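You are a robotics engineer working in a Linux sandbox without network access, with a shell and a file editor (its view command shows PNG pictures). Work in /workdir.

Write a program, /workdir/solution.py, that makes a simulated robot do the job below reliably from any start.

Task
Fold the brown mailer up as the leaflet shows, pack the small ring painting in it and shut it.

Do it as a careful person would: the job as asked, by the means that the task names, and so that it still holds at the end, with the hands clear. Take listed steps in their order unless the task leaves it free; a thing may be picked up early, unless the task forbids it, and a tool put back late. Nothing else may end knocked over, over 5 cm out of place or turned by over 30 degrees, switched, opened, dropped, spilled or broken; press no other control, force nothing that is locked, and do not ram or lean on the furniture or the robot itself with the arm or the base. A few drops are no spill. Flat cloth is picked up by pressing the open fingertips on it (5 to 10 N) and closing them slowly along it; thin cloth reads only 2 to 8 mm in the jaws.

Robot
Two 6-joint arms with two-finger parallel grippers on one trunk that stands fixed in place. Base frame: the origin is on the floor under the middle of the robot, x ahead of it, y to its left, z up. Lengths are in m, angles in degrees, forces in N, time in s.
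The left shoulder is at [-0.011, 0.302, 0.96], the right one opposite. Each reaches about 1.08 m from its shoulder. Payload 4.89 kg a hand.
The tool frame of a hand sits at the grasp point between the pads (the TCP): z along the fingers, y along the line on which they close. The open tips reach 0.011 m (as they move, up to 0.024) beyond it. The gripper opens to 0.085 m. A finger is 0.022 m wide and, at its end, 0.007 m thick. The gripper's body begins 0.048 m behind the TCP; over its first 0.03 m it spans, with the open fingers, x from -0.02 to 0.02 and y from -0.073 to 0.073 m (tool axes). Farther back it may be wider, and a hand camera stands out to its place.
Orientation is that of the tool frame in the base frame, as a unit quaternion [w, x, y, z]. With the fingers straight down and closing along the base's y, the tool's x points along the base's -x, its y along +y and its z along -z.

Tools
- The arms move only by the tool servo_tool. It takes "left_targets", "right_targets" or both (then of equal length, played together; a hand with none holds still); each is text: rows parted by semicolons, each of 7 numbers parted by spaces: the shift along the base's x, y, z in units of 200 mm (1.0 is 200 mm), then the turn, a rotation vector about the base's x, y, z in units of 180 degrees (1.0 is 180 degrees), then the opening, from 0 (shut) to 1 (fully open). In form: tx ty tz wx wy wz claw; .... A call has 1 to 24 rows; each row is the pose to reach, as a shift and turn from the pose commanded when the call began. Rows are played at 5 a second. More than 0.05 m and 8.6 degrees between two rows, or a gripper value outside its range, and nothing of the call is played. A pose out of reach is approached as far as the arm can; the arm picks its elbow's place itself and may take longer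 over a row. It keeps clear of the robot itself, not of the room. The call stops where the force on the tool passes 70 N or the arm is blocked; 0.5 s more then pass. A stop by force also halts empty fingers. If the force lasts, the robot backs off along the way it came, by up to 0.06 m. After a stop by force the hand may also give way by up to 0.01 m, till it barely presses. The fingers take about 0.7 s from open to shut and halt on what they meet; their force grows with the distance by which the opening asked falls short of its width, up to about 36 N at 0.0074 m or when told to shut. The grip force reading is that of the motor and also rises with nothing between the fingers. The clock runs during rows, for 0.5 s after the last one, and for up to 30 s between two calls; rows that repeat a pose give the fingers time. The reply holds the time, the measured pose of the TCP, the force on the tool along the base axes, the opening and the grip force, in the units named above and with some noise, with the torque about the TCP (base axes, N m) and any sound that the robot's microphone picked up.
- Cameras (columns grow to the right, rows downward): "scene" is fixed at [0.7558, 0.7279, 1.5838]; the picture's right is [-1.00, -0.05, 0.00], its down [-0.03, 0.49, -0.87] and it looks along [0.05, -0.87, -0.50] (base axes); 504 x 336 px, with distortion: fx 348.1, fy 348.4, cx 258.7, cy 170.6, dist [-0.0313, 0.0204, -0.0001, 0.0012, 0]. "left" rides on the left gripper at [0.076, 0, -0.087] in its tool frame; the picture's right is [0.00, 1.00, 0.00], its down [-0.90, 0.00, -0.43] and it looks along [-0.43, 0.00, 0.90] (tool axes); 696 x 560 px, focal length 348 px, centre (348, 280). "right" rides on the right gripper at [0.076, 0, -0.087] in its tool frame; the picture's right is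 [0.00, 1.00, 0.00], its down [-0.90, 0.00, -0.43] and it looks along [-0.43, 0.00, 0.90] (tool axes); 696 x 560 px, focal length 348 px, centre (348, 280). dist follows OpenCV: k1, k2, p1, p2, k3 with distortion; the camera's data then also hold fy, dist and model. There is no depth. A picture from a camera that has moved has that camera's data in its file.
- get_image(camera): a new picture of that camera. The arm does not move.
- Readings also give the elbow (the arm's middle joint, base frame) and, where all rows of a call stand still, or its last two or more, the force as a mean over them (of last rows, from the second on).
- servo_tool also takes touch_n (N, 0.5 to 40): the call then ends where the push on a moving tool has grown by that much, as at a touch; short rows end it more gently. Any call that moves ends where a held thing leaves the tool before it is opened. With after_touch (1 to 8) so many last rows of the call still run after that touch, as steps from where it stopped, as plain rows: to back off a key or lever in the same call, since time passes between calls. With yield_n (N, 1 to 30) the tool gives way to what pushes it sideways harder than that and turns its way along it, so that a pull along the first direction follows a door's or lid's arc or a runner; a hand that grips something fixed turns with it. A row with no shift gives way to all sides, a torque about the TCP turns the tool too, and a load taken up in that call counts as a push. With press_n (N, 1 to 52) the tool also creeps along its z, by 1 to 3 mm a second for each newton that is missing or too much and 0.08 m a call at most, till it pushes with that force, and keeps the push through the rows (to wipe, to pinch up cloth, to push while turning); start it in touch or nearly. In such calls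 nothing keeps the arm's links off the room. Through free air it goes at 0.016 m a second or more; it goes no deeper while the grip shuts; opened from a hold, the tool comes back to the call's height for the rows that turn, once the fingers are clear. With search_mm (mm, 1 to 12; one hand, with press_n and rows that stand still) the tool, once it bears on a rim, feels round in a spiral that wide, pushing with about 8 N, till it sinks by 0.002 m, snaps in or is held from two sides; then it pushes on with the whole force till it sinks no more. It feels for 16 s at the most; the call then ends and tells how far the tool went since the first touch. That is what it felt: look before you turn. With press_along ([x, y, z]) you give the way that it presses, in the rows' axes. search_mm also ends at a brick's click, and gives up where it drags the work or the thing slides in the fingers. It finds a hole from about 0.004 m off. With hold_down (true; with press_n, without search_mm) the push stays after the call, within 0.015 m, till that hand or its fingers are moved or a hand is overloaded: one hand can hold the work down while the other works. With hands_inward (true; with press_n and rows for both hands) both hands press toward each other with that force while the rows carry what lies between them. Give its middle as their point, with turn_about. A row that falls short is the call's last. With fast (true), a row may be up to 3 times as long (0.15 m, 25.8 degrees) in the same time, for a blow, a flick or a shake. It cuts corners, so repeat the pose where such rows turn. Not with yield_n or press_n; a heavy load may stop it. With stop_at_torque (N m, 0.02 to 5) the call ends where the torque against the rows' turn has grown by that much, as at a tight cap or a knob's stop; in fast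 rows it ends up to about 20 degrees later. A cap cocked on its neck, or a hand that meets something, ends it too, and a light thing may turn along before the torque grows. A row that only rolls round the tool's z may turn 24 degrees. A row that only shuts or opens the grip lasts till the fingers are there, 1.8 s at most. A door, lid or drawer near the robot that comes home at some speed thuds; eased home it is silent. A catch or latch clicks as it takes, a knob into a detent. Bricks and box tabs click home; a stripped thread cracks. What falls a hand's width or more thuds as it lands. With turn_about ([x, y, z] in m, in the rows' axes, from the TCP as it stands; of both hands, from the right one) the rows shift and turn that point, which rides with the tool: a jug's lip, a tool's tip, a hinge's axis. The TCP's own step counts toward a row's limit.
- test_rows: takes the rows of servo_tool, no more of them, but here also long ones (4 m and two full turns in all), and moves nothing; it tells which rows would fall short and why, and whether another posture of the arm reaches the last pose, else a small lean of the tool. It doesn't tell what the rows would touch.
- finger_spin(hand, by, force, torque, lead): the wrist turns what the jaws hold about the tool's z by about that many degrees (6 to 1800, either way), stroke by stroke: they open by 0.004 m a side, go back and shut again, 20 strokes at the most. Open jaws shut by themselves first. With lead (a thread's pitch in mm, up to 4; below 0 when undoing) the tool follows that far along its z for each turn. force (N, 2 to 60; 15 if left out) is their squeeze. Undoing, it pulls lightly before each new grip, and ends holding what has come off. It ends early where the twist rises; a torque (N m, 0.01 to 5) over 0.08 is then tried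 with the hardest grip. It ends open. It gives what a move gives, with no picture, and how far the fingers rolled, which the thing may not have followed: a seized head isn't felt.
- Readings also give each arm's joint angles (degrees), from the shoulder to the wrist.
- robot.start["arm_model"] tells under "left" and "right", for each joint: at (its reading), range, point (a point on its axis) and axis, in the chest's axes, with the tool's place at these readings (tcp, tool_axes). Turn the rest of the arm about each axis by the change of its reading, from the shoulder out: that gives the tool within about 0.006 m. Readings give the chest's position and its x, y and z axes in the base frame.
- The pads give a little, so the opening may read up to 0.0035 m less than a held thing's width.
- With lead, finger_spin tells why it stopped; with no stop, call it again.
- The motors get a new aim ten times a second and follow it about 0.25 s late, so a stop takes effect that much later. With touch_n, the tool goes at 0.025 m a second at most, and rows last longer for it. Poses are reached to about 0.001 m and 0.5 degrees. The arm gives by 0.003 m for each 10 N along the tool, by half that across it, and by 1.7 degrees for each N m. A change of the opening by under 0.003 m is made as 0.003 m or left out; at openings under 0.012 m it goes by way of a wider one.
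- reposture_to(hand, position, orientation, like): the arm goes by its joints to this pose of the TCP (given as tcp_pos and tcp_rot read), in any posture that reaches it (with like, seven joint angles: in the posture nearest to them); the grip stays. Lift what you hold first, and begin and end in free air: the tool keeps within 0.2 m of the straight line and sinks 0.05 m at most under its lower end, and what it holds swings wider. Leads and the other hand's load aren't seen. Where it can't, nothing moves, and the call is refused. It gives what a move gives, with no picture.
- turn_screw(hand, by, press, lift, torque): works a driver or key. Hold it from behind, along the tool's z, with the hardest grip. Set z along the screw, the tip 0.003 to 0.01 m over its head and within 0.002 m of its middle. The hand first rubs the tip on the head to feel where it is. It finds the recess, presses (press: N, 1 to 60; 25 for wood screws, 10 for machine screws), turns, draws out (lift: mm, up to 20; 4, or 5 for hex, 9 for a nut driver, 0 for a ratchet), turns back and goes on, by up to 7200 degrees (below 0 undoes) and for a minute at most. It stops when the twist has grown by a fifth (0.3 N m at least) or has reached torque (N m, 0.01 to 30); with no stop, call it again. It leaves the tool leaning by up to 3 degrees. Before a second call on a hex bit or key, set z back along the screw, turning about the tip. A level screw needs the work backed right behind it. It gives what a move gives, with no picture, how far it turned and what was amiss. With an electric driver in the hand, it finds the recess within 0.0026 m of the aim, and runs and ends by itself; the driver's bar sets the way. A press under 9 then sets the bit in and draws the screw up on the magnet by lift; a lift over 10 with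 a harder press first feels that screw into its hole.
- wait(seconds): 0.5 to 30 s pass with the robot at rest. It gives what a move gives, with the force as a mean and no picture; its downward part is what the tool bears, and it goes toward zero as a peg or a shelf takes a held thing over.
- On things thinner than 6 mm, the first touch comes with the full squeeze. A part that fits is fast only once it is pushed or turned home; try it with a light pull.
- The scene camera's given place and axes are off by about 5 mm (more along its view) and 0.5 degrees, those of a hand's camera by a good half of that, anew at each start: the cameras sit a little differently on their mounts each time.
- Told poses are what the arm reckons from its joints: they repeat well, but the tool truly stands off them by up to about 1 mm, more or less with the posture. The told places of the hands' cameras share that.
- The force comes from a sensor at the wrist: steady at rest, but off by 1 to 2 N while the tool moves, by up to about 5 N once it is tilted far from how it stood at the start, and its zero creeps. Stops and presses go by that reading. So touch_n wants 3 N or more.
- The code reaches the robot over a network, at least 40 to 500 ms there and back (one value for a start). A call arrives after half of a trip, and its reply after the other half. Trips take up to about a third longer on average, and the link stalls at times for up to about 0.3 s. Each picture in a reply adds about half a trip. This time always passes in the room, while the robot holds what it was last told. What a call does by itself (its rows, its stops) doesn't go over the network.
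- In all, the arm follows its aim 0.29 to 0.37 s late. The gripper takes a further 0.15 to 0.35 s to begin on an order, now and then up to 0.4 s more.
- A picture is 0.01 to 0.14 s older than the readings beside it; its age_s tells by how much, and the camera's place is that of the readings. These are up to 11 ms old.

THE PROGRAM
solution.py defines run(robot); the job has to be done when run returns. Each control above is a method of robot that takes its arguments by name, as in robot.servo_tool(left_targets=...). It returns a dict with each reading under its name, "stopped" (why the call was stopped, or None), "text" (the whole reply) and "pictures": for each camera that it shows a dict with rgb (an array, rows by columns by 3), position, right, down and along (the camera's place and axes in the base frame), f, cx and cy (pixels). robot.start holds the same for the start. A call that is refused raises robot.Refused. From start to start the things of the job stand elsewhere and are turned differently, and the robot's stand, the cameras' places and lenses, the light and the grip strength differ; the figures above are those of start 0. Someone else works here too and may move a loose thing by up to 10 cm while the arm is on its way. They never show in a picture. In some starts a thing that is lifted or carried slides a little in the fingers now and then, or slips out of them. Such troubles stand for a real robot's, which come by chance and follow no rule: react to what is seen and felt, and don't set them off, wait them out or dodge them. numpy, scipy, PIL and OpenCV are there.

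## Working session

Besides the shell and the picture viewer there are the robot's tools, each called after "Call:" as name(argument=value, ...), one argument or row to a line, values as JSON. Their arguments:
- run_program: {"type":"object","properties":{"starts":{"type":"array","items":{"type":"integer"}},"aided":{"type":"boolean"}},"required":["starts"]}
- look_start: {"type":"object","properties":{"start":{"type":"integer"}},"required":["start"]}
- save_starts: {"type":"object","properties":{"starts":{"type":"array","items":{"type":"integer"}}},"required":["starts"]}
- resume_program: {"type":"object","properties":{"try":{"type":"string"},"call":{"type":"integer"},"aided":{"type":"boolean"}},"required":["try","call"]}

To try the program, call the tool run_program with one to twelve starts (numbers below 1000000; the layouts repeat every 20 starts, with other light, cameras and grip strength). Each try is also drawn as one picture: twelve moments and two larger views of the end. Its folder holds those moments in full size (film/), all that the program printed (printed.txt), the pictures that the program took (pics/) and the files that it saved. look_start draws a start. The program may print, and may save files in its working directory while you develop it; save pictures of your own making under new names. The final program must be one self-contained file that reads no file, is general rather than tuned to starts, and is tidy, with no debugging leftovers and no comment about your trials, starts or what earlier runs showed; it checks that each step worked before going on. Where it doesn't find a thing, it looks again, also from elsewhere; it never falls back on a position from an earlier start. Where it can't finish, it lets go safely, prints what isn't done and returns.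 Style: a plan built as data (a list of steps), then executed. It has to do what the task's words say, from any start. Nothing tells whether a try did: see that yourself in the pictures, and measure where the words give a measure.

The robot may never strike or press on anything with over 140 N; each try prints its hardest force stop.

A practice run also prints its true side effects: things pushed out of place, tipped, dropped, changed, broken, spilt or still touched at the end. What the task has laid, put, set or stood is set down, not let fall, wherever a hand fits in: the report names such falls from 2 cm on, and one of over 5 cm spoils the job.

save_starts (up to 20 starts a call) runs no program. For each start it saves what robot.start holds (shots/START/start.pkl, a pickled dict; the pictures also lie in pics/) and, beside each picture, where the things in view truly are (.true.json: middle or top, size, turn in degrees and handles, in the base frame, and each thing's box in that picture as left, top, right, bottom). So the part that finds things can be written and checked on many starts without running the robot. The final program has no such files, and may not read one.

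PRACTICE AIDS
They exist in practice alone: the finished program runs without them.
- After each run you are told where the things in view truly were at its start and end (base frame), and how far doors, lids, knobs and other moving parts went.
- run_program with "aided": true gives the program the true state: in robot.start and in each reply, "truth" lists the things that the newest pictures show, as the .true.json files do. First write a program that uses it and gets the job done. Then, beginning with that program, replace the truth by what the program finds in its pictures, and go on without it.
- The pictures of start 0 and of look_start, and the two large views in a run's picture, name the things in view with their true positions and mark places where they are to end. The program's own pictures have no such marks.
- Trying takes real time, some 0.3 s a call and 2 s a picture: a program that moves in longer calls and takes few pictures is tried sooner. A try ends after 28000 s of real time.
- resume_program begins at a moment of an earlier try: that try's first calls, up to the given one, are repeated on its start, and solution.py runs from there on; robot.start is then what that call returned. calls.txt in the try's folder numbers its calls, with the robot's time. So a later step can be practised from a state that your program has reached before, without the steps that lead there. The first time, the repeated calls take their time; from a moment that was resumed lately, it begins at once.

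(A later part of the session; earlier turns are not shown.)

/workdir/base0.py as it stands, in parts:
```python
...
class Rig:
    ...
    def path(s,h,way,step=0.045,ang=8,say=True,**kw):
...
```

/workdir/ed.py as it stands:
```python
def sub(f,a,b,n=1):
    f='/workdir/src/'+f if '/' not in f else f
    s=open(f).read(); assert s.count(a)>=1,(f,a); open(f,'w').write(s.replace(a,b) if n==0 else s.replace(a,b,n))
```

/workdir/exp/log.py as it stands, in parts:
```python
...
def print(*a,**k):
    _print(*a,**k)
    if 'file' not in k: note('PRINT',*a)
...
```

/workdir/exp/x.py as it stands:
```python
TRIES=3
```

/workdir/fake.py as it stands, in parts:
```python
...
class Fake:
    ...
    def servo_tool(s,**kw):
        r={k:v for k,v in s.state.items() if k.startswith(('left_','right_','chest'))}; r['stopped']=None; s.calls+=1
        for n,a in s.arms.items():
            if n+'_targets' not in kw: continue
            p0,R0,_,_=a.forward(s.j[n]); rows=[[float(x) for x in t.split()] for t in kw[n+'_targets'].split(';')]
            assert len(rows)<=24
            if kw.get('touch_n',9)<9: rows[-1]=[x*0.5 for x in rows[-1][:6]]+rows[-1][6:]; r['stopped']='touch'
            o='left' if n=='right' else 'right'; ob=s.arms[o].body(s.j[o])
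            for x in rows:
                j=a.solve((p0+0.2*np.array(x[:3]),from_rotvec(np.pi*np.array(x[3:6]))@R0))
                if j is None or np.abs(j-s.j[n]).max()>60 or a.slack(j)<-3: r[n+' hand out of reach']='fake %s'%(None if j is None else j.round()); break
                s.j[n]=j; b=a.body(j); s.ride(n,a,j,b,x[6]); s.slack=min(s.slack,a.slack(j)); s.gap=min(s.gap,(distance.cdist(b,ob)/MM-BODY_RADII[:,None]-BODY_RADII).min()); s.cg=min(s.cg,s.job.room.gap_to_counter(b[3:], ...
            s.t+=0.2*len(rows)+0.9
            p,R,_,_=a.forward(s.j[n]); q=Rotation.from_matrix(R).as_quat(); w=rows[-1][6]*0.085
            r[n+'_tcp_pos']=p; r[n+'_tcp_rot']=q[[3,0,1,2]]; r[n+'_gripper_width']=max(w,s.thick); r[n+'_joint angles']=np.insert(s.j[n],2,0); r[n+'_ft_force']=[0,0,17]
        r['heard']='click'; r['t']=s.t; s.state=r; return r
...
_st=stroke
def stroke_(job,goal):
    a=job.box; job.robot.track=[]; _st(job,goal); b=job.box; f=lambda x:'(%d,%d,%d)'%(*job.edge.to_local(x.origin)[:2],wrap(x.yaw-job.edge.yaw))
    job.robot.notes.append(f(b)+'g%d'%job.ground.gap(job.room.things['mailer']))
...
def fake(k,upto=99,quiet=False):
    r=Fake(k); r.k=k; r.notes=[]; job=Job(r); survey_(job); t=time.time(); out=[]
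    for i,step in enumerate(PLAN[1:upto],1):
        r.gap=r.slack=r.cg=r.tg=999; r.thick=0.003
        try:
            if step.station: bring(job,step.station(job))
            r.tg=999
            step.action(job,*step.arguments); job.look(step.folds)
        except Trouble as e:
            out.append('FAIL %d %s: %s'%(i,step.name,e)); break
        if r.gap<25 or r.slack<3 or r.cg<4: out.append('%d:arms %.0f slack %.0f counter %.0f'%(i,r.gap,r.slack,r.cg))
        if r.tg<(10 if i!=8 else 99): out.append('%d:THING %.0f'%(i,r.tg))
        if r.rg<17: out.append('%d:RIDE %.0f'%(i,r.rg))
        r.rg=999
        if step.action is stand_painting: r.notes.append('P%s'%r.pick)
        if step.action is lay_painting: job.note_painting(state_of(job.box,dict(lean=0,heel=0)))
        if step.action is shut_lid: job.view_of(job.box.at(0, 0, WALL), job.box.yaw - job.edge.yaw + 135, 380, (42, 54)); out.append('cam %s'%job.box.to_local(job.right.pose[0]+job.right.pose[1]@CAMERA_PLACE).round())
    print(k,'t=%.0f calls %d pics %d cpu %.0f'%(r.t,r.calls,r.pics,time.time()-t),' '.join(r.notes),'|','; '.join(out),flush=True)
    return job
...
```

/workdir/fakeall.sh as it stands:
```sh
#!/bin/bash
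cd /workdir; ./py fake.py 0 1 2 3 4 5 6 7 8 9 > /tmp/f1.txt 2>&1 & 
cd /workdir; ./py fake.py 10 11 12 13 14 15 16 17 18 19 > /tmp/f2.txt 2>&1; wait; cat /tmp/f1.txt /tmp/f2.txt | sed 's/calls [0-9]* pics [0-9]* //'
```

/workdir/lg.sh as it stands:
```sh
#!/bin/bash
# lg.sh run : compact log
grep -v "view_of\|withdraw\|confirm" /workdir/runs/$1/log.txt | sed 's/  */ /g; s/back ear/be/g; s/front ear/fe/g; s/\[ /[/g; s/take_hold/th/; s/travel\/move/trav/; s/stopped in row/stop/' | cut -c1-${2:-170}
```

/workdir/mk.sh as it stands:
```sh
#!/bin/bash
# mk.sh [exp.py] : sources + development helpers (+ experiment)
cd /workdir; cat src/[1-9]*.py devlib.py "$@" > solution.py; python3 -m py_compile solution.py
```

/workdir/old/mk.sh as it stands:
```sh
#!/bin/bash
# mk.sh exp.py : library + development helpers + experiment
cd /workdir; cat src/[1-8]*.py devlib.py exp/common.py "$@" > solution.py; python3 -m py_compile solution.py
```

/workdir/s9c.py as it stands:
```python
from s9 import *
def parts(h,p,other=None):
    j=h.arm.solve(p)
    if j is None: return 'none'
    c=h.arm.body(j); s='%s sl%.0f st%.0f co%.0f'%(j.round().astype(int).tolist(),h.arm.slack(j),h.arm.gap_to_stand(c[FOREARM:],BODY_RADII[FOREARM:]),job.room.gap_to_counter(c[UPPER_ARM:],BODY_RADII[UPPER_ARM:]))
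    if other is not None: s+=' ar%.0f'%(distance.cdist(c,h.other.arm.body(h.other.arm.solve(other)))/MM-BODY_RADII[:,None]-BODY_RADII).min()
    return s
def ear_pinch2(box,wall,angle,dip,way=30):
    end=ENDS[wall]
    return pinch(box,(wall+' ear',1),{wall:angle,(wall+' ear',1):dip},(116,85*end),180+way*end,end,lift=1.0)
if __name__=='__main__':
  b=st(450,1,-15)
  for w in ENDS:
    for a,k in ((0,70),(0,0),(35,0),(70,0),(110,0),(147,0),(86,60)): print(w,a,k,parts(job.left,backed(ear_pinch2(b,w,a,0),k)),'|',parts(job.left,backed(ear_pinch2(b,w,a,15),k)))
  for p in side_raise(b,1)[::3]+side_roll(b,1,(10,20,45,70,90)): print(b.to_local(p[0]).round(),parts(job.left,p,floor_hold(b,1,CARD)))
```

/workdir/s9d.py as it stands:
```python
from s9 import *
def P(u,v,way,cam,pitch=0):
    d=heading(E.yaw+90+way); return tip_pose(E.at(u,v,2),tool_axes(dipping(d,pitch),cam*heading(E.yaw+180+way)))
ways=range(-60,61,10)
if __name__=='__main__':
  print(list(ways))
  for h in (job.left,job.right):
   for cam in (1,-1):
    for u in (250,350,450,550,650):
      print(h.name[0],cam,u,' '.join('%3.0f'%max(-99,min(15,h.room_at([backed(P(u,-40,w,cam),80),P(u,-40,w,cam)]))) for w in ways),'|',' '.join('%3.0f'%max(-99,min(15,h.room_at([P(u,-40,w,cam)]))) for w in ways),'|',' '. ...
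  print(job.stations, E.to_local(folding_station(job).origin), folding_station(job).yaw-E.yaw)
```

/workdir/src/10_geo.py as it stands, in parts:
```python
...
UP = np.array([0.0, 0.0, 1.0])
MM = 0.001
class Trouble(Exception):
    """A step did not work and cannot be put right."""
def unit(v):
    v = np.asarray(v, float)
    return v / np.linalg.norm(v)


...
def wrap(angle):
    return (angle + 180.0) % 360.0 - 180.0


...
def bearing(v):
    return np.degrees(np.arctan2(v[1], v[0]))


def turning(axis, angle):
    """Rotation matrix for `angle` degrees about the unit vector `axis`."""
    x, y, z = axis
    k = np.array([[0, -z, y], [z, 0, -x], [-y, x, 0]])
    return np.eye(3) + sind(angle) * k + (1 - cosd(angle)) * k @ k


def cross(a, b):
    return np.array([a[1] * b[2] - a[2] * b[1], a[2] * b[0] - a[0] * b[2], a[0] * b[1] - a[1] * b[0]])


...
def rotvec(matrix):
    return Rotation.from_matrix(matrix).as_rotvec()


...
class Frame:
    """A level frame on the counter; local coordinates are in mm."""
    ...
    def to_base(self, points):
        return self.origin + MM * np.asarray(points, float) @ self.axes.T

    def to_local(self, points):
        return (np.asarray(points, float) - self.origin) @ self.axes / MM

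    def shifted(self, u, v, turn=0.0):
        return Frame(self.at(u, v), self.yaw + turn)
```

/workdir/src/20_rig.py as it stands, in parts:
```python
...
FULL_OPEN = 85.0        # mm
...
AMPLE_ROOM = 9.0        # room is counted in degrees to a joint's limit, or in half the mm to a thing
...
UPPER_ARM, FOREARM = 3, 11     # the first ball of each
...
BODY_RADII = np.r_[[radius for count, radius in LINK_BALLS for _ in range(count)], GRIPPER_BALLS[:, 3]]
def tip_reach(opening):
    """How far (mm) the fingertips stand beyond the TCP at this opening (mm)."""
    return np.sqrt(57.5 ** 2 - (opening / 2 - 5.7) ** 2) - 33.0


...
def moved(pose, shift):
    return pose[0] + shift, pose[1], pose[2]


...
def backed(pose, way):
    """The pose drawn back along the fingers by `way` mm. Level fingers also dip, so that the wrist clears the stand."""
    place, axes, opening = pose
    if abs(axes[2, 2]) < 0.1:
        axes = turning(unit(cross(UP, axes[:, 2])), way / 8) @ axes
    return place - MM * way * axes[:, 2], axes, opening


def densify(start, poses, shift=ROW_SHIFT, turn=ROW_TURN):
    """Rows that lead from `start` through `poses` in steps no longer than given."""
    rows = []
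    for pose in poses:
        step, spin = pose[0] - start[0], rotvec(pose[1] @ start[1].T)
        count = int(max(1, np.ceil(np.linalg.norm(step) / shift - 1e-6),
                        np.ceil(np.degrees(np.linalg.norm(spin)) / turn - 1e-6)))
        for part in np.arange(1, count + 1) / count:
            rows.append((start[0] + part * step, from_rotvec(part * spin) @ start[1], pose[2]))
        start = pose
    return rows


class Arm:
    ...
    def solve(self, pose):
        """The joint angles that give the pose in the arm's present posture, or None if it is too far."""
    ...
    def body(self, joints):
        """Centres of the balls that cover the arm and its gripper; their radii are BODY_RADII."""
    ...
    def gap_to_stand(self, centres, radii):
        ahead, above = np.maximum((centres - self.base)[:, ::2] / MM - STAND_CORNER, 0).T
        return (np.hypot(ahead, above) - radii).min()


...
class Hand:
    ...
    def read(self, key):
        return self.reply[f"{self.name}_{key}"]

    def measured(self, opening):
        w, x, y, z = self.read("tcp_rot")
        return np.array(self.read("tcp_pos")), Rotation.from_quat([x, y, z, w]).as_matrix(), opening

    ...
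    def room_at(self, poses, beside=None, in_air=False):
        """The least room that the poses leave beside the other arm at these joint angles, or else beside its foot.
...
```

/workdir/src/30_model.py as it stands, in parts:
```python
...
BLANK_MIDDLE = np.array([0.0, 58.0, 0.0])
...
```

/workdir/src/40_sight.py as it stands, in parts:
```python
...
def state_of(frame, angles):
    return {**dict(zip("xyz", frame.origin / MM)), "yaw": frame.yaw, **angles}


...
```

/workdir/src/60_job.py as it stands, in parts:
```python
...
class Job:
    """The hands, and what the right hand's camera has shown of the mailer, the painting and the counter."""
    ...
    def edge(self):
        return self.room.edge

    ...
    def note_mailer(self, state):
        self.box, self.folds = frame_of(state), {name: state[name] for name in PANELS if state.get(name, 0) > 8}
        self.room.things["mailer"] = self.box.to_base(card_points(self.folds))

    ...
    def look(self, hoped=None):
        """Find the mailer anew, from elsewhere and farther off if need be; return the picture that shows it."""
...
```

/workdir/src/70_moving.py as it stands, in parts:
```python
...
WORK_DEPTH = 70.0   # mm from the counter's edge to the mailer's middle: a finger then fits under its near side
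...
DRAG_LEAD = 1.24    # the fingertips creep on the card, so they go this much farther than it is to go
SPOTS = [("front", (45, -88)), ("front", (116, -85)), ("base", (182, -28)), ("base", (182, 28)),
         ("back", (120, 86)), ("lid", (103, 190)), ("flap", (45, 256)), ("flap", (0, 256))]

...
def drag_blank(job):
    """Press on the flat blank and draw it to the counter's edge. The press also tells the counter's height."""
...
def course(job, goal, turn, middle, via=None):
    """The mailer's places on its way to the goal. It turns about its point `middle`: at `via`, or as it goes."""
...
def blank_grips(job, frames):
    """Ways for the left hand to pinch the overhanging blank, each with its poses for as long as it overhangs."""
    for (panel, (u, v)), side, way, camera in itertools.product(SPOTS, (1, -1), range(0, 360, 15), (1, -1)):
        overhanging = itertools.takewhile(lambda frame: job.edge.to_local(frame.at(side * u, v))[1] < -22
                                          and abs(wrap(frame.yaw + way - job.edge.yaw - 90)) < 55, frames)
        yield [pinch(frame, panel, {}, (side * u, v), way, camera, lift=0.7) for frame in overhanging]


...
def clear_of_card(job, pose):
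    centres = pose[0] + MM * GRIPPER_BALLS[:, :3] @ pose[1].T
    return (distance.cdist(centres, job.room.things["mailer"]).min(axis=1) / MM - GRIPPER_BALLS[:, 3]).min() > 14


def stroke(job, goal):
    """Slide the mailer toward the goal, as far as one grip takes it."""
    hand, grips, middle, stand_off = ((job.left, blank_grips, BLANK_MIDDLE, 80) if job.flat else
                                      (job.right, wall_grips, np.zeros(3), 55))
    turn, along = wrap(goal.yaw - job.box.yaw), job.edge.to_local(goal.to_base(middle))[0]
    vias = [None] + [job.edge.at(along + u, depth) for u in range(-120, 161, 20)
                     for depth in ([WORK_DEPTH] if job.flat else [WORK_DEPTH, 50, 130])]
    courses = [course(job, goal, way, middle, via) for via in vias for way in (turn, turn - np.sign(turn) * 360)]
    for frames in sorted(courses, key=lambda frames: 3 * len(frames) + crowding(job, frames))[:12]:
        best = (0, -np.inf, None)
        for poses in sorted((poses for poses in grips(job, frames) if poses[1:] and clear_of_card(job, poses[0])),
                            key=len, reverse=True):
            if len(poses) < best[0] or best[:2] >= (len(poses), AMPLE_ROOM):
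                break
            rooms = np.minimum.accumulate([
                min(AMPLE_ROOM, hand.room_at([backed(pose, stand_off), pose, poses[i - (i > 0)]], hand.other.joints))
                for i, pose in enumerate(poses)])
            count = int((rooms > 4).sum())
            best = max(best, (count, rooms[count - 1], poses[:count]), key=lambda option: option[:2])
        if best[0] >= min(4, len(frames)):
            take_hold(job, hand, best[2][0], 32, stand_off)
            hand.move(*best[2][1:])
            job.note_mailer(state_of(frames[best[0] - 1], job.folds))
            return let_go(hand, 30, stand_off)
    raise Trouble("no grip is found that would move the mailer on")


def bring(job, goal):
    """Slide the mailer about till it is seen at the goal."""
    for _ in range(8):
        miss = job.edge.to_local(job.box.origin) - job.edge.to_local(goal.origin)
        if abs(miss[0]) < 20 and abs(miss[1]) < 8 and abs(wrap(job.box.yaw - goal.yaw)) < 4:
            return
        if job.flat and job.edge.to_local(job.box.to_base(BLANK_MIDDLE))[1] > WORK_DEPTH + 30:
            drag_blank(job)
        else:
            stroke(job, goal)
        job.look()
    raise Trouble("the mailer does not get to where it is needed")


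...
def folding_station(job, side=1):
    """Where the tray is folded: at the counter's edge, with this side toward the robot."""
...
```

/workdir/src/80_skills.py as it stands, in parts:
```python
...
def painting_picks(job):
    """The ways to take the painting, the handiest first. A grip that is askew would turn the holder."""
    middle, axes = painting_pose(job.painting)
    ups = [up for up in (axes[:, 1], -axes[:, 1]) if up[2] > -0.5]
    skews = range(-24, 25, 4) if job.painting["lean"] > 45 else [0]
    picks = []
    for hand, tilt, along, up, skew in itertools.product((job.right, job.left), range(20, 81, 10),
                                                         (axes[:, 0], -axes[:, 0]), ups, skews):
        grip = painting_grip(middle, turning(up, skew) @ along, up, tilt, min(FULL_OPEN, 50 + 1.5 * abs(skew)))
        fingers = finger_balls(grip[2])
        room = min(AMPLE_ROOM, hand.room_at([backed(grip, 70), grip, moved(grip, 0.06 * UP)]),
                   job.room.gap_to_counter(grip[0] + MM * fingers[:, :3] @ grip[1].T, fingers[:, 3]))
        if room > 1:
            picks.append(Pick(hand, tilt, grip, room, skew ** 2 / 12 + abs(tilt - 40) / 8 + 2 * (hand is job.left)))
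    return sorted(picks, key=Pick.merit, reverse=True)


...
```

```bash
cd /workdir && for r in 29 21; do ./lg.sh 099_start$r 150 | awk '/STEP 2/,0' | head -14; done;  ./lg.sh 099_start33 150 | awk '/STEP 2/,/STEP 4/' | grep "approach"; ./lg.sh 099_start50 150 | awk '/STEP 2/,/STEP 4/' | grep "approach"; cat runs/099_start29/calls.txt | sed -n '25,28p' | cut -c1-900
```

```text
STEP 2 fold the front wall up calls 21
 22 t46 l th/close_in/travel [-84.7 -156.8 12.2] w31.7 [-2.2 -1.5 -2.5] 
 AGREE 100%
 24 t48 l close_in/approach/touch [-76.5 -141.9 9.6] w31.7 [-2.2 -1.7 -2.2] left hand out of reach, approached as far as the a:row 1 (row 1: the arm w
PRINT fold the front wall up: the left hand met something on its way
 pic 9 look 
 SEE 91% err [-0.1 -0.3 -0.2] y0.3 moved [-0. 1.] y-0 front 3/0
 29 t55 l th/close_in/travel [-84.9 -157.4 11.7] w31.7 [-1.8 -2.2 -1.8] 
 30 t56 l close_in/approach/touch [-75.6 -141.1 10. ] w31.7 [-2. -2. -2.3] left hand out of reach, approached as far as the a:row 1 (row 1: the arm wo
PRINT fold the front wall up: the left hand met something on its way
 pic 10 look 
 SEE 92% err [0. -0.6 -0.2] y0.3 moved [0. -0.] y-0 front 2/0
 35 t64 l th/close_in/travel [-85.1 -156.9 12. ] w31.7 [-2.1 -1.4 -1.8] 
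 36 t65 l close_in/approach/touch [-75.3 -139.6 10.3] w31.7 [-1.7 -1.4 -2.4] left hand out of reach, approached as far as the a:row 1 (row 1: the arm 
STEP 2 fold the front wall up calls 24
 25 t57 l th/close_in/travel [172.7 -141.5 12. ] w31.6 [0.6 -1.8 -2.5] 
 AGREE 100%
 27 t59 l close_in/approach/touch [161.3 -130.1 9.4] w31.6 [1.3 -2.5 -2.3] left hand out of reach, approached as far as the a:row 1 (row 1: the arm wo
PRINT fold the front wall up: the left hand met something on its way
 pic 9 look 
 SEE 95% err [1.6 1.9 0.4] y0.1 moved [0. 0.] y0 front 2/0
 32 t66 l th/close_in/travel [172. -141.7 12.4] w31.6 [0.9 -2.2 -1.4] 
 33 t68 l close_in/approach/touch [161.1 -129.9 10.8] w31.6 [1.2 -2.3 -2.1] left hand out of reach, approached as far as the a:row 1 (row 1: the arm w
PRINT fold the front wall up: the left hand met something on its way
 pic 10 look 
 SEE 95% err [1.6 1.9 0.4] y0.1 moved [0. 0.] y0 front 3/0
 38 t75 l th/close_in/travel [171.7 -141.6 11.7] w31.6 [1. -1.9 -2.1] 
 39 t77 l close_in/approach/touch [162. -131.5 9.8] w31.6 [0.8 -2.5 -1.4] left hand out of reach, approached as far as the a:row 1 (row 1: the arm wou
 27 t56 l close_in/approach/touch [182.6 28.8 2.2] w31.9 [-1.5 -2.8 7.1] 
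 37 t76 l close_in/approach/touch [116.7 -84.9 9.5] w36.0 [-2.2 -0.8 6. ] 
 49 t106 l close_in/approach/touch [116.2 86. 8.6] w36.0 [-3.3 -3.2 4.9] 
 34 t68 l close_in/approach/touch [182.3 -27.9 2.1] w31.7 [3.2 -5.2 -4.1] 
 44 t87 l close_in/approach/touch [116. -85.7 9.1] w36.0 [3.5 -4.4 -3.2] 
 57 t118 r close_in/approach/touch [0.4 -64.6 24.7] w32.3 [0.3 -0.1 0.4] 
 67 t139 l close_in/approach/touch [115.9 85.3 9.1] w36.0 [3.7 -1.9 -3.7] 
25 49.8 s servo_tool
26 51.0 s servo_tool
27 52.2 s servo_tool
28 52.3 s get_image
```

```bash
cd /workdir && grep -h "out of reach" runs/099_start29/log.txt runs/099_start21/log.txt | cut -c100-400 | head -4; cat > exp/t1.py <<'EOF'
def run(robot):
    job=Job(robot); h=job.left; b=job.box
    p=h.measured(32); h.pose=p
    print(h.joints, b.to_local(h.tip).round(1))
    def test(poses):
        text=";".join(" ".join(f"{x:.5f}" for x in (*(q-p[0])/0.2,*rotvec(a@p[1].T)/np.pi,o/FULL_OPEN)) for q,a,o in poses)
        return robot.test_rows(left_targets=text)['text'][:420].replace('\n',' ')
    ax=p[1]; d=unit(ax[:,2]*[1,1,0]); n=unit(cross(UP,d)); lev=turning(n,-10)@ax; goal=p[0]+0.08*ax[:,2]
    def at(way,dip): a=turning(n,dip)@lev; return goal-MM*way*a[:,2],a,32
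    for way,dip in ((80,10),(60,7.5),(40,5),(40,10),(20,2.5),(20,0),(0,0),(80,0)):
        q=at(way,dip); j=h.arm.solve(q); c=h.arm.body(j)
        print(way,dip,j.round(),'st %.0f'%h.arm.gap_to_stand(c[FOREARM:],BODY_RADII[FOREARM:]),test([q]))
EOF
echo "DEV.update(resume=('099_start21',2))" > exp/x.py; ./mk.sh exp/log.py exp/x.py exp/t1.py
```

```text
each, approached as far as the a:row 1 (row 1: the arm would meet the robot's body; short by 0.023 m and 3.0 degrees) 
each, approached as far as the a:row 1 (row 1: the arm would meet the robot's body; short by 0.021 m and 3.0 degrees) 
each, approached as far as the a:row 1 (row 1: the arm would meet the robot's body; short by 0.02 m and 2.0 degrees) 
each, approached as far as the a:row 1 (row 1: the arm would meet the robot's body; short by 0.024 m and 3.0 degrees) 
```

Call:
resume_program(
  try="099_start21",
  call=25,
)

```text
start 21: the program ran to its end; ended at 60 s after 9 calls; force stops 0; side effects: none; picture: runs/100_start21/film.png
truly, at the start (base frame, m): brown mailer middle [0.75, -0.334, 0.913], turned -161.0 degrees; small ring painting middle [0.91, -0.099, 0.967], turned -101.0 degrees; brown mailer inside top [0.752, -0.338, 0.914], turned -161.0 degrees; brown mailer right inner wall middle [0.581, -0.394, 0.913], turned to 0.0 degrees (shut 90.0, open 0.0); brown mailer right wall top middle [0.609, -0.384, 0.913], turned to -0.0 degrees (shut 90.0, open 0.0); brown mailer right outer wall middle [0.637, -0.374, 0.913], turned to -0.0 degrees (shut 90.0, open 0.0); brown mailer right back ear middle [0.669, -0.455, 0.913], turned to -0.0 degrees (shut 90.0, open 0.0); brown mailer right front ear middle [0.611, -0.291, 0.913], turned to -0.0 degrees (shut 90.0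, open 0.0); brown mailer right lid wing middle [0.713, -0.534, 0.913], turned to 0.0 degrees (shut 90.0, open 0.0); brown mailer back wall middle [0.779, -0.418, 0.913], turned to -0.1 degrees (shut 90.0, open 0.0); brown mailer front wall middle [0.721, -0.252, 0.913], turned to -0.0 degrees (shut 90.0, open 0.0); brown mailer lid middle [0.808, -0.499, 0.913], turned to 0.0 degrees (shut 90.0, open 0.0); brown mailer tuck flap middle [0.835, -0.577, 0.912], turned to 0.0 degrees (shut 90.0, open 0.0); brown mailer left outer wall middle [0.864, -0.295, 0.913], turned to -0.0 degrees (shut 90.0, open 0.0); brown mailer left back ear middle [0.89, -0.378, 0.913], turned to -0.0 degrees (shut 90.0, open 0.0); brown mailer left front ear middle [0.832, -0.214, 0.913], turned to -0.0 degrees (shut 90.0, open 0.0)
truly, at the end (base frame, m): brown mailer middle [0.612, -0.235, 0.913], turned -161.0 degrees; small ring painting middle [0.91, -0.099, 0.967], turned -101.0 degrees; brown mailer inside top [0.613, -0.239, 0.914], turned -161.0 degrees; brown mailer right front ear middle [0.472, -0.192, 0.913], turned to 0.0 degrees (shut 90.0, open 0.0); brown mailer right inner wall middle [0.443, -0.294, 0.913], turned to -0.0 degrees (shut 90.0, open 0.0); brown mailer right wall top middle [0.47, -0.285, 0.913], turned to -0.0 degrees (shut 90.0, open 0.0); brown mailer right outer wall middle [0.498, -0.275, 0.913], turned to 0.0 degrees (shut 90.0, open 0.0); brown mailer front wall middle [0.583, -0.152, 0.913], turned to 0.1 degrees (shut 90.0, open 0.0); brown mailer right back ear middle [0.53, -0.356, 0.913], turned to 0.1 degrees (shut 90.0, open 0.0); brown mailer back wall middle [0.641, -0.318, 0.913], turned to -0.0 degrees (shut 90.0, open 0.0); brown mailer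 left front ear middle [0.693, -0.114, 0.913], turned to 0.0 degrees (shut 90.0, open 0.0); brown mailer right lid wing middle [0.574, -0.435, 0.913], turned to 0.0 degrees (shut 90.0, open 0.0); brown mailer left outer wall middle [0.725, -0.195, 0.913], turned to 0.1 degrees (shut 90.0, open 0.0); brown mailer left back ear middle [0.751, -0.278, 0.913], turned to 0.1 degrees (shut 90.0, open 0.0); brown mailer lid middle [0.669, -0.399, 0.913], turned to -0.0 degrees (shut 90.0, open 0.0); brown mailer left wall top middle [0.753, -0.185, 0.913], turned to -0.0 degrees (shut 90.0, open 0.0)
truly, parts that move: brown mailer right inner wall turns from 90 (shut) to 0 (open) degrees: 0 at the start, 0 to 0 on the way, -0 at the end; brown mailer right wall top turns from 90 (shut) to 0 (open) degrees: -0 at the start, -0 to -0 on the way, -0 at the end; brown mailer right outer wall turns from 90 (shut) to 0 (open) degrees: -0 at the start, -0 to -0 on the way, 0 at the end; brown mailer right back ear turns from 90 (shut) to 0 (open) degrees: -0 at the start, -0 to 0.1 on the way, 0.1 at the end; brown mailer right front ear turns from 90 (shut) to 0 (open) degrees: -0 at the start, -0 to -0 on the way, 0 at the end; brown mailer right lid wing turns from 90 (shut) to 0 (open) degrees: 0 at the start, 0 to 0 on the way, 0 at the end; brown mailer back wall turns from 90 (shut) to 0 (open) degrees: -0.1 at the start, -0.1 to -0 on the way, -0 at the end; brown mailer front wall turns from 90 (shut) to 0 (open) degrees: -0 at the start, -0 to 0.1 on the way, 0.1 at the end
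[ 60.9  48.1 113.8 239.7 124.5  97.1] [ 172.6 -141.3   12.2]
80 10 [ 61.  48. 114. 240. 124.  97.] st 15 every row is in reach
60 7.5 [ 60.  51. 110. 243. 124.  95.] st 1 left hand would fall short: row 1 (row 1: the arm would meet the robot's body; short by 0.006 m and 1.0 degrees; no clear posture reaches the last pose from here; it does with the tool turned by [-6.0, -9.0, -11.0] degrees about the base axes)
40 5 [ 58.  54. 107. 245. 123.  93.] st -1 left hand would fall short: row 1 (row 1: the arm would meet the robot's body; short by 0.026 m and 3.0 degrees; no clear posture reaches the last pose from here; it does with the tool turned by [-7.0, -14.0, 0.0] degrees about the base axes)
40 10 [ 58.  50. 109. 237. 122.  97.] st 18 every row is in reach
20 2.5 [ 57.  57. 103. 247. 121.  92.] st 10 left hand would fall short: row 1 (row 1: the arm would meet the robot's body; short by 0.045 m and 6.0 degrees; another posture of the arm reaches the last pose)
20 0 [ 57.  58. 101. 250. 121.  90.] st 10 left hand would fall short: row 1 (row 1: the arm would meet the robot's body; short by 0.049 m and 8.0 degrees; another posture of the arm reaches the last pose)
0 0 [ 56.  59.  99. 248. 120.  90.] st 28 left hand would fall short: row 1 (row 1: the arm would meet the robot's body; short by 0.064 m and 8.0 degrees; another posture of the arm reaches the last pose)
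80 0 [ 61.  57. 108. 255. 125.  90.] st -41 left hand would fall short: row 1 (row 1: the arm would meet the robot's body; short by 0.011 m and 8.0 degrees; no clear posture reaches the last pose from here; it does with the tool turned by [5.0, 10.0, -11.0] degrees about the base axes)
```

```bash
cd /workdir && cat > /tmp/e.py <<'EOF'
import sys; sys.path.insert(0,'/workdir')
from ed import sub
M='src/70_moving.py'
sub(M,"""                min(AMPLE_ROOM, hand.room_at([backed(pose, stand_off), pose, poses[i - (i > 0)]], hand.other.joints))
""","""                min(AMPLE_ROOM, hand.room_at(closing_in(pose, stand_off) + [poses[i - (i > 0)]], hand.other.joints))
""")
R='src/20_rig.py'
sub(R,'''def densify(''','''def closing_in(pose, way):
    """Poses along the last `way` mm to this one."""
    return [backed(pose, part * way) for part in (1, 0.7, 0.4, 0)]


def densify(''')
sub('src/80_skills.py',"hand.room_at([backed(grip, 70), grip, moved(grip, 0.06 * UP)])","hand.room_at(closing_in(grip, 70) + [moved(grip, 0.06 * UP)])")
sub('fake.py',"s.j[n]=j; b=a.body(j);","s.j[n]=j; b=a.body(j); s.sg=min(s.sg,a.gap_to_stand(b[11:],BODY_RADII[11:]));")
sub('fake.py',"r.gap=r.slack=r.cg=r.tg=999;","r.gap=r.slack=r.cg=r.tg=r.sg=999;")
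sub('fake.py',"        if r.rg<17:","        if r.sg<16: out.append('%d:STAND %.0f'%(i,r.sg))\n        if r.rg<17:")
EOF
python3 /tmp/e.py; cat > fa.sh <<'EOF'
./fakeall.sh | sed 's/; 12:arms [12][0-9] slack [0-9]* counter [0-9]*//; s/; cam.*//; s/7:THING -\?[0-9]*; //; s/; 9:THING \(9\|10\)//; s/8:THING [2-9][0-9]//; s/g[0-9][0-9][0-9]//g; s/room 9//'
EOF
bash fa.sh
```

```text
0 t=586 cpu 12 (-51,70,-90)g93 (-51,69,90)g67 (-51,69,-90) (8,99,0) Pr60/62  (98,69,60) | 
1 t=603 cpu 16 (49,50,-70)g80 (45,70,-90) (45,70,90)g63 (45,70,-90) (105,140,0) Pr30/50  (105,70,60) | 
2 t=600 cpu 13 (15,44,-63) (26,70,-90) (26,70,90) (26,70,-90) (86,139,-30) Pl50/56  (86,69,60) | 
3 t=601 cpu 14 (49,49,-69) (40,70,-90) (40,70,90) (40,70,-90) (100,139,-30) Pl50/50  (100,70,60) | 
4 t=615 cpu 15 (64,18,26) (37,26,-41) (45,70,-90)g81 (45,70,90) (45,70,-90) (145,140,-30) Pr40/50  (145,69,60) | 
5 t=600 cpu 13 (57,49,-69) (42,70,-90) (42,70,90)g79 (42,70,-90) (102,140,0) Pr30/50  (102,70,60) | 
6 t=606 cpu 14 (-7,19,-29)g68 (-2,69,-90)g26 (-2,69,90) (-2,69,-90) (57,140,-30) Pr30/50  (87,70,60) | 
7 t=599 cpu 15 (0,50,-69)g98 (10,70,-90) (10,70,90)g87 (10,70,-90) (70,139,0) Pr40/50  (100,69,60) | 
8 t=585 cpu 11 (-62,70,-90)g87 (-62,70,90)g75 (-62,70,-90) (-2,140,-30) Pl60/50  (87,70,60) | 
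9 t=103 cpu 25 (431,12,0) (428,16,-21) (431,22,-35)g86 (441,31,-48)g49 (431,22,-35)g86 (441,31,-48)g49 (431,22,-34)g87 (441,31,-48)g50 | FAIL 2 fold the front wall up: the mailer does not get to where it is needed
10 t=594 cpu 14 (28,70,-90)g96 (28,70,90) (28,70,-90) (128,140,-30) Pr40/50  (158,70,75) | 
11 t=602 cpu 14 (33,70,-90)g92 (33,69,90) (33,69,-90) (13,139,-30) Pl50/50  (103,70,60) | 
12 t=599 cpu 15 (61,37,-56)g69 (51,70,-90)g73 (51,70,90)g59 (51,70,-90) (111,139,0) Pr40/56  (111,69,60) | 
13 t=605 cpu 9 (-67,70,-90)g94 (-67,70,90) (-67,70,-90) (-7,139,-30) Pl70/85 room 6 (82,69,60) | 
14 t=598 cpu 15 (33,50,-69)g93 (34,70,-90) (34,69,90)g82 (34,69,-90) (94,139,0) Pr40/50  (94,70,60) | 
15 t=587 cpu 10 (48,70,-90) (48,70,90)g92 (48,70,-90) (108,140,-30) Pr30/56  (108,69,60) | 
16 t=617 cpu 12 (47,37,-55) (44,69,-90) (44,70,90) (44,70,-90) (64,140,-30) Pl60/50  (94,69,60) | 
17 t=581 cpu 11 (-52,69,-90) (-52,69,90) (-52,69,-90) (47,140,-30) Pr40/50  (77,70,60) | 
18 t=605 cpu 11 (38,63,-83)g99 (35,69,-90) (35,69,90)g62 (35,69,-90) (95,139,-30) Pr30/50  (95,69,60) | 
19 t=613 cpu 14 (60,12,-8)g79 (31,49,-69)g91 (33,69,-90) (33,70,90)g81 (33,70,-90) (93,140,0) Pr40/50  (93,70,60) | Traceback (most recent call last):
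  File "/tmp/e.py", line 15, in <module>
    sub('fake.py',"s.j[n]=j; b=a.body(j);","s.j[n]=j; b=a.body(j); s.sg=min(s.sg,a.gap_to_stand(b[11:],BODY_RADII[11:]));")
    ~~~^^^^^^^^^^^^^^^^^^^^^^^^^^^^^^^^^^^^^^^^^^^^^^^^^^^^^^^^^^^^^^^^^^^^^^^^^^^^^^^^^^^^^^^^^^^^^^^^^^^^^^^^^^^^^^^^^^^^
  File "/workdir/ed.py", line 3, in sub
    s=open(f).read(); assert s.count(a)>=1,(f,a); open(f,'w').write(s.replace(a,b) if n==0 else s.replace(a,b,n))
      ~~~~^^^
FileNotFoundError: [Errno 2] No such file or directory: '/workdir/src/fake.py'
```

```bash
cd /workdir && cat > /tmp/e.py <<'EOF'
import sys; sys.path.insert(0,'/workdir')
from ed import sub
R='src/20_rig.py'
sub(R,'''    if abs(axes[2, 2]) < 0.1:
        axes = turning(unit(cross(UP, axes[:, 2])), way / 8) @ axes
    return place - MM * way * axes[:, 2], axes, opening
''','''    fingers = axes[:, 2]
    if abs(fingers[2]) < 0.1:
        axes = turning(unit(cross(UP, fingers)), way / 4) @ axes
    return place - MM * way * fingers, axes, opening
''')
F='../fake.py'
sub(F,"s.j[n]=j; b=a.body(j);","s.j[n]=j; b=a.body(j); s.sg=min(s.sg,a.gap_to_stand(b[11:],BODY_RADII[11:]));")
sub(F,"r.gap=r.slack=r.cg=r.tg=999;","r.gap=r.slack=r.cg=r.tg=r.sg=999;")
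sub(F,"        if r.rg<17:","        if r.sg<16: out.append('%d:STAND %.0f'%(i,r.sg))\n        if r.rg<17:")
EOF
python3 /tmp/e.py; bash fa.sh
```

```text
0 t=586 cpu 10 (-51,70,-90)g93 (-51,69,90)g67 (-51,69,-90) (8,99,0) Pr60/62  (98,69,60) | 
1 t=600 cpu 13 (49,50,-70)g80 (45,70,-90) (45,70,90)g63 (45,70,-90) (105,140,0) Pr30/50  (105,70,60) | 
2 t=600 cpu 11 (17,50,-70) (26,70,-90) (26,70,90) (26,70,-90) (86,139,-30) Pl50/56  (86,69,60) | 
3 t=597 cpu 12 (49,49,-69) (40,70,-90) (40,70,90) (40,70,-90) (100,139,-30) Pl50/50  (100,70,60) | 
4 t=615 cpu 14 (58,13,13) (36,37,-55) (45,70,-90)g81 (45,70,90) (45,70,-90) (145,140,-30) Pr40/50  (145,69,60) | 
5 t=601 cpu 13 (57,49,-69) (42,70,-90) (42,70,90)g79 (42,70,-90) (102,140,0) Pr30/50  (102,70,60) | 
6 t=607 cpu 14 (-7,19,-29)g68 (-2,69,-90)g26 (-2,69,90) (-2,69,-90) (57,140,-30) Pr30/50  (87,70,60) | 
7 t=600 cpu 15 (6,63,-83) (10,70,-90) (10,70,90)g87 (10,70,-90) (70,139,0) Pr40/50  (100,69,60) | 
8 t=585 cpu 11 (-62,70,-90)g87 (-62,70,90)g75 (-62,70,-90) (-2,140,-30) Pl60/50  (87,70,60) | 
9 t=115 cpu 24 (430,12,-7) (428,31,-48)g62 (453,43,-62)g13 (466,26,-41)g35 (437,37,-55)g40 (397,37,-55)g80 (437,37,-55)g40 (397,37,-55)g80 | FAIL 2 fold the front wall up: the mailer does not get to where it is needed
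10 t=595 cpu 13 (28,70,-90)g96 (28,70,90) (28,70,-90) (128,140,-30) Pr40/50  (158,70,75) | 
11 t=602 cpu 12 (33,70,-90)g92 (33,69,90) (33,69,-90) (13,139,-30) Pl50/50  (103,70,60) | 
12 t=600 cpu 13 (61,37,-56)g69 (51,70,-90)g73 (51,70,90)g59 (51,70,-90) (111,139,0) Pr40/56  (111,69,60) | 
13 t=606 cpu 8 (-67,70,-90)g94 (-67,70,90) (-67,70,-90) (-7,139,-30) Pl70/85 room 6 (82,69,60) | 
14 t=599 cpu 15 (33,50,-69)g93 (34,70,-90) (34,69,90)g82 (34,69,-90) (94,139,0) Pr40/50  (94,70,60) | 
15 t=587 cpu 10 (48,70,-90) (48,70,90)g92 (48,70,-90) (108,140,-30) Pr30/56  (108,69,60) | 
16 t=622 cpu 13 (43,49,-69) (44,69,-90) (44,70,90) (44,70,-90) (64,140,-30) Pl60/50  (94,69,60) | 
17 t=587 cpu 12 (-52,69,-90) (-52,69,90) (-52,69,-90) (47,140,-30) Pr40/50  (77,70,60) | 
18 t=605 cpu 12 (38,63,-83)g99 (35,69,-90) (35,69,90)g62 (35,69,-90) (95,139,-30) Pr30/50  (95,69,60) | 
19 t=616 cpu 14 (55,14,-15)g76 (31,49,-69)g91 (33,69,-90) (33,70,90)g81 (33,70,-90) (93,140,0) Pr40/50  (93,70,60) | Traceback (most recent call last):
  File "/tmp/e.py", line 13, in <module>
    sub(F,"s.j[n]=j; b=a.body(j);","s.j[n]=j; b=a.body(j); s.sg=min(s.sg,a.gap_to_stand(b[11:],BODY_RADII[11:]));")
    ~~~^^^^^^^^^^^^^^^^^^^^^^^^^^^^^^^^^^^^^^^^^^^^^^^^^^^^^^^^^^^^^^^^^^^^^^^^^^^^^^^^^^^^^^^^^^^^^^^^^^^^^^^^^^^^
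  File "/workdir/ed.py", line 3, in sub
    s=open(f).read(); assert s.count(a)>=1,(f,a); open(f,'w').write(s.replace(a,b) if n==0 else s.replace(a,b,n))
      ~~~~^^^
FileNotFoundError: [Errno 2] No such file or directory: '../fake.py'
```

```bash
cd /workdir && cat ed.py; python3 - <<'EOF'
s=open('/workdir/fake.py').read()
s=s.replace("s.j[n]=j; b=a.body(j);","s.j[n]=j; b=a.body(j); s.sg=min(s.sg,a.gap_to_stand(b[11:],BODY_RADII[11:]));").replace("r.gap=r.slack=r.cg=r.tg=999;","r.gap=r.slack=r.cg=r.tg=r.sg=999;").replace("        if r.rg<17:","        if r.sg<16: out.append('%d:STAND %.0f'%(i,r.sg))\n        if r.rg<17:")
open('/workdir/fake.py','w').write(s)
EOF
cat > s9e.py <<'EOF'
from s9c import *
job.right.reply=dict(job.right.reply); 
print('level pinch room by v, way at u=450 / 520')
from s9d import P,ways
h=job.left
for u in (400,470,540):
  for v in (-25,-45,-70,-100):
    print(u,v,' '.join('%3.0f'%max(-99,min(15,h.room_at(closing_in(P(u,v,w,1),80)))) for w in ways))
for yaw in (-55,-70,-80):
    b=Frame(E.at(447,70),E.yaw+yaw).shifted(*-BLANK_MIDDLE[:2]*0)
    b=Frame(E.at(447,70)-MM*b.axes@BLANK_MIDDLE+MM*b.axes@BLANK_MIDDLE*0,b.yaw) if 0 else b
    print(yaw,[(s*u,v,tuple(E.to_local(b.at(s*u,v))[:2].round().astype(int).tolist())) for p,(u,v) in SPOTS for s in (1,-1) if E.to_local(b.at(s*u,v))[1]<-10])
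print(BLANK_MIDDLE, E.to_local(folding_station(job).origin))
EOF
./py s9e.py
```

```text
def sub(f,a,b,n=1):
    f='/workdir/src/'+f if '/' not in f else f
    s=open(f).read(); assert s.count(a)>=1,(f,a); open(f,'w').write(s.replace(a,b) if n==0 else s.replace(a,b,n))
level pinch room by v, way at u=450 / 520
400 -25  -1   3   2   3   6  10  15  15   9  -1  -8   1  10
400 -45   3   0  -1   0   4   8  13  14   7  -3  -7   2  11
400 -70  -0  -3  -4  -2   2   5   3   5   5  -5  -5   4  13
400 -100  -5  -8  -8  -5  -1  -3  -3  -1   3  -8  -3   6  15
470 -25  -1   9   9  11  14  15  15  15   5  -5  -5   5  13
470 -45   9   7   7   9  12  15  13  14   4  -7  -3   6  15
470 -70   6   4   4   7  11   6   4   5   2  -9  -2   8  15
470 -100   2   1   2   5   0  -3  -3  -0  -1  -9   1  10  15
540 -25  -1  11  15  15  15  15  15  12   2  -8  -2   8 -99
540 -45   9  14  15  15  15  15  14  11   0 -10  -0   9 -99
540 -70  12  12  13  15  11   6   4   6  -1  -8   1  10 -99
540 -100  10   9  11   8   1  -2  -2   2  -4  -6   3  12  13
-55 [(45, -88, (401, -17)), (116, -85, (444, -74)), (182, -28, (528, -95)), (182, 28, (574, -63))]
-70 [(116, -85, (407, -68)), (182, -28, (483, -111)), (182, 28, (536, -91)), (120, 86, (569, -13))]
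-80 [(116, -85, (383, -59)), (182, -28, (451, -114)), (182, 28, (506, -104)), (120, 86, (553, -33))]
[ 0. 58.  0.] [447.0927  70.       0.    ]
```

```bash
cd /workdir && cat > /tmp/e.py <<'EOF'
import sys; sys.path.insert(0,'/workdir')
from ed import sub
M='src/70_moving.py'
sub(M,'''SPOTS = [("front", (45, -88)), ("front", (116, -85)), ("base", (182, -28)), ("base", (182, 28)),
         ("back", (120, 86)), ("lid", (103, 190)), ("flap", (45, 256)), ("flap", (0, 256))]''',
'''SPOTS = [("front", (45, -88)), ("front", (75, -88)), ("front", (116, -85)), ("base", (182, -28)), ("base", (182, 28)),
         ("back", (120, 86)), ("lid", (103, 190)), ("flap", (45, 256)), ("flap", (0, 256))]''')
sub(M,'''def stroke(job, goal):
    """Slide the mailer toward the goal, as far as one grip takes it."""
''','''def near(box, place, along=20):
    miss = np.abs(box.origin - place.origin)
    return abs(miss[0]) < along


def stroke(job, goal, passed):
    """Slide the mailer toward the goal as far as one grip takes it, but not back to a place that it has `passed`."""
'''.replace('''def near(box, place, along=20):
    miss = np.abs(box.origin - place.origin)
    return abs(miss[0]) < along
''','''def alike(job, box, place):
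    miss = job.edge.to_local(box.origin) - job.edge.to_local(place.origin)
    return abs(miss[0]) < 20 and abs(miss[1]) < 8 and abs(wrap(box.yaw - place.yaw)) < 4
'''))
sub(M,"        if best[0] >= min(4, len(frames)):\n","        if best[0] >= min(4, len(frames)) and not any(alike(job, frames[best[0] - 1], place) for place in passed):\n")
sub(M,'''    for _ in range(8):
        miss = job.edge.to_local(job.box.origin) - job.edge.to_local(goal.origin)
        if abs(miss[0]) < 20 and abs(miss[1]) < 8 and abs(wrap(job.box.yaw - goal.yaw)) < 4:
            return
        if job.flat and job.edge.to_local(job.box.to_base(BLANK_MIDDLE))[1] > WORK_DEPTH + 30:
            drag_blank(job)
        else:
            stroke(job, goal)
        job.look()
    raise Trouble("the mailer does not get to where it is needed")
''','''    passed = []
    while not alike(job, job.box, goal):
        if len(passed) == 10:
            raise Trouble("the mailer does not get to where it is needed")
        passed.append(job.box)
        if job.flat and job.edge.to_local(job.box.to_base(BLANK_MIDDLE))[1] > WORK_DEPTH + 30:
            drag_blank(job)
        else:
            stroke(job, goal, passed)
        job.look()
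''')
s=open('/workdir/fake.py').read().replace("def stroke_(job,goal):","def stroke_(job,goal,p):").replace("_st(job,goal);","_st(job,goal,p);"); open('/workdir/fake.py','w').write(s)
EOF
python3 /tmp/e.py; bash fa.sh
```

```text
0 t=586 cpu 12 (-51,70,-90)g93 (-51,69,90)g67 (-51,69,-90) (8,99,0) Pr60/62  (98,69,60) | 
1 t=599 cpu 16 (47,57,-77)g88 (45,70,-90) (45,70,90)g63 (45,70,-90) (105,140,0) Pr30/50  (105,70,60) | 
2 t=600 cpu 13 (17,50,-70) (26,70,-90) (26,70,90) (26,70,-90) (86,139,-30) Pl50/56  (86,69,60) | 
3 t=597 cpu 14 (49,49,-69) (40,70,-90) (40,70,90) (40,70,-90) (100,139,-30) Pl50/50  (100,70,60) | 
4 t=615 cpu 16 (58,13,13) (36,37,-55) (45,70,-90)g81 (45,70,90) (45,70,-90) (145,140,-30) Pr40/50  (145,69,60) | 2:STAND 11; 
5 t=601 cpu 15 (57,49,-69) (42,70,-90) (42,70,90)g79 (42,70,-90) (102,140,0) Pr30/50  (102,70,60) | 
6 t=607 cpu 16 (-7,19,-29)g68 (-2,69,-90)g26 (-2,69,90) (-2,69,-90) (57,140,-30) Pr30/50  (87,70,60) | 
7 t=600 cpu 17 (6,63,-83) (10,70,-90) (10,70,90)g87 (10,70,-90) (70,139,0) Pr40/50  (100,69,60) | 2:STAND 14; 
8 t=585 cpu 12 (-62,70,-90)g87 (-62,70,90)g75 (-62,70,-90) (-2,140,-30) Pl60/50  (87,70,60) | 
9 t=152 cpu 44 (430,12,-7) (428,31,-48)g62 (453,43,-62)g13 (393,43,-62)g73 (430,49,-69)g34 (388,56,-76)g77 (428,56,-76)g39 (390,49,-69)g72 (330,49,-69)g74 (450,49,-69)g15 | FAIL 2 fold the front wall up: the mailer does not get to where it is needed
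10 t=595 cpu 15 (28,70,-90)g96 (28,70,90) (28,70,-90) (128,140,-30) Pr40/50  (158,70,75) | 
11 t=602 cpu 15 (33,70,-90)g92 (33,69,90) (33,69,-90) (13,139,-30) Pl50/50  (103,70,60) | 
12 t=600 cpu 16 (61,37,-56)g69 (51,70,-90)g73 (51,70,90)g59 (51,70,-90) (111,139,0) Pr40/56  (111,69,60) | 
13 t=606 cpu 10 (-67,70,-90)g94 (-67,70,90) (-67,70,-90) (-7,139,-30) Pl70/85 room 6 (82,69,60) | 
14 t=599 cpu 17 (33,50,-69)g93 (34,70,-90) (34,69,90)g82 (34,69,-90) (94,139,0) Pr40/50  (94,70,60) | 
15 t=587 cpu 12 (48,70,-90) (48,70,90)g92 (48,70,-90) (108,140,-30) Pr30/56  (108,69,60) | 
16 t=622 cpu 15 (43,49,-69) (44,69,-90) (44,70,90) (44,70,-90) (64,140,-30) Pl60/50  (94,69,60) | 
17 t=587 cpu 14 (-52,69,-90) (-52,69,90) (-52,69,-90) (47,140,-30) Pr40/50  (77,70,60) | 
18 t=605 cpu 14 (38,63,-83)g99 (35,69,-90) (35,69,90)g62 (35,69,-90) (95,139,-30) Pr30/50  (95,69,60) | 
19 t=618 cpu 17 (50,16,-22)g74 (32,63,-83) (33,69,-90) (33,70,90)g81 (33,70,-90) (93,140,0) Pr40/50  (93,70,60) | 2:STAND 10; 
```

```bash
cd /workdir && cat > s9f.py <<'EOF'
from s9c import *
goal=folding_station(job)
for u,v,y in ((428,56,-76),(450,49,-69),(453,43,-62)):
    job.note_mailer(state_of(Frame(E.at(u,v),E.yaw+y),{})); job.look()
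    fr=course(job,goal,wrap(goal.yaw-job.box.yaw),BLANK_MIDDLE); h=job.left; res=[]
    for poses in blank_grips(job,fr):
        if len(poses)>=3:
            a=[min(15,h.room_at(closing_in(p,80))) for p in poses]; b=[min(15,h.room_at(closing_in(p,80),job.right.joints)) for p in poses]
            res.append((len(poses),min(a),min(b),job.box.to_local(poses[0][0]+poses[0][1][:,2]*MM*tip_reach(0))[:2].round().tolist(),round(wrap(bearing(poses[0][1][:,2])-E.yaw-90)),clear_of_card(job,poses[0]),np.round(a).tolist()))
    print(u,v,y,len(fr))
    for x in sorted(res,key=lambda x:(-x[0],-x[1]))[:8:2]: print('  ',x[0],round(x[1]),round(x[2]),*x[3:])
EOF
./py s9f.py
```

```text
Traceback (most recent call last):
  File "/workdir/s9f.py", line 4, in <module>
    job.note_mailer(state_of(Frame(E.at(u,v),E.yaw+y),{})); job.look()
                                                            ~~~~~~~~^^
  File "/workdir/src/60_job.py", line 71, in look
    view = self.view_of(middle, azimuth, span)
  File "/workdir/src/60_job.py", line 45, in view_of
    self.right.travel(pose, settle=1)
    ~~~~~~~~~~~~~~~~~^^^^^^^^^^^^^^^^
  File "/workdir/fake.py", line 62, in travel_
    try: _tr(h,goal,*a,**k)
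         ~~~^^^^^^^^^^^^^^^
  File "/workdir/src/20_rig.py", line 349, in travel
    why = self.play(rows + rows[-1:] * settle) if rows else OUT_OF_REACH
          ~~~~~~~~~^^^^^^^^^^^^^^^^^^^^^^^^^^^
  File "/workdir/src/20_rig.py", line 213, in play
    self.reply = self.robot.servo_tool(**{f"{self.name}_targets": text}, **options)
                 ~~~~~~~~~~~~~~~~~~~~~^^^^^^^^^^^^^^^^^^^^^^^^^^^^^^^^^^^^^^^^^^^^^
  File "/workdir/fake.py", line 21, in servo_tool
    s.j[n]=j; b=a.body(j); s.sg=min(s.sg,a.gap_to_stand(b[11:],BODY_RADII[11:])); s.ride(n,a,j,b,x[6]); s.slack=min(s.slack,a.slack(j)); s.gap=min(s.gap,(distance.cdist(b,ob)/MM-BODY_RADII[:,None]-BODY_RADII).min()); s.cg=min(s.cg,s.job.room.gap_to_counter(b[3:],BODY_RADII[3:])); s.tg=min(s.tg,s.job.room.gap_to_things(b[3:-7],BODY_RADII[3:-7]))
                                    ^^^^
AttributeError: 'Fake' object has no attribute 'sg'. Did you mean: 'cg'?
```

```bash
cd /workdir && sed -i 's/^goal=folding_station(job)/r.sg=r.tg=999; goal=folding_station(job)/' s9f.py && ./py s9f.py
```

```text
428 56 -76 3
   3 15 15 [120.0, 86.0] -16 False [15, 15, 15]
   3 15 15 [120.0, 86.0] -1 False [15, 15, 15]
   3 13 13 [120.0, 86.0] -31 False [15.0, 15.0, 13.0]
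   3 7 7 [120.0, 86.0] 14 False [7.0, 14.0, 12.0]
450 49 -69 4
   4 15 15 [120.0, 86.0] -9 False [15, 15, 15, 15]
   4 15 15 [120.0, 86.0] 6 False [15.0, 15.0, 15.0, 15.0]
   4 13 13 [120.0, 86.0] -24 False [15.0, 15.0, 15.0, 13.0]
   4 2 2 [116.0, -85.0] 21 False [2.0, 4.0, 6.0, 9.0]
453 43 -62 5
   5 15 15 [120.0, 86.0] -2 False [15, 15, 15, 15, 15]
   5 13 13 [120.0, 86.0] -17 False [15.0, 15.0, 15.0, 15.0, 13.0]
   5 7 7 [120.0, 86.0] 13 False [7.0, 15.0, 15.0, 15.0, 15.0]
   5 -1 -1 [116.0, -85.0] 13 True [1.0, -1.0, 1.0, 5.0, 1.0]
```

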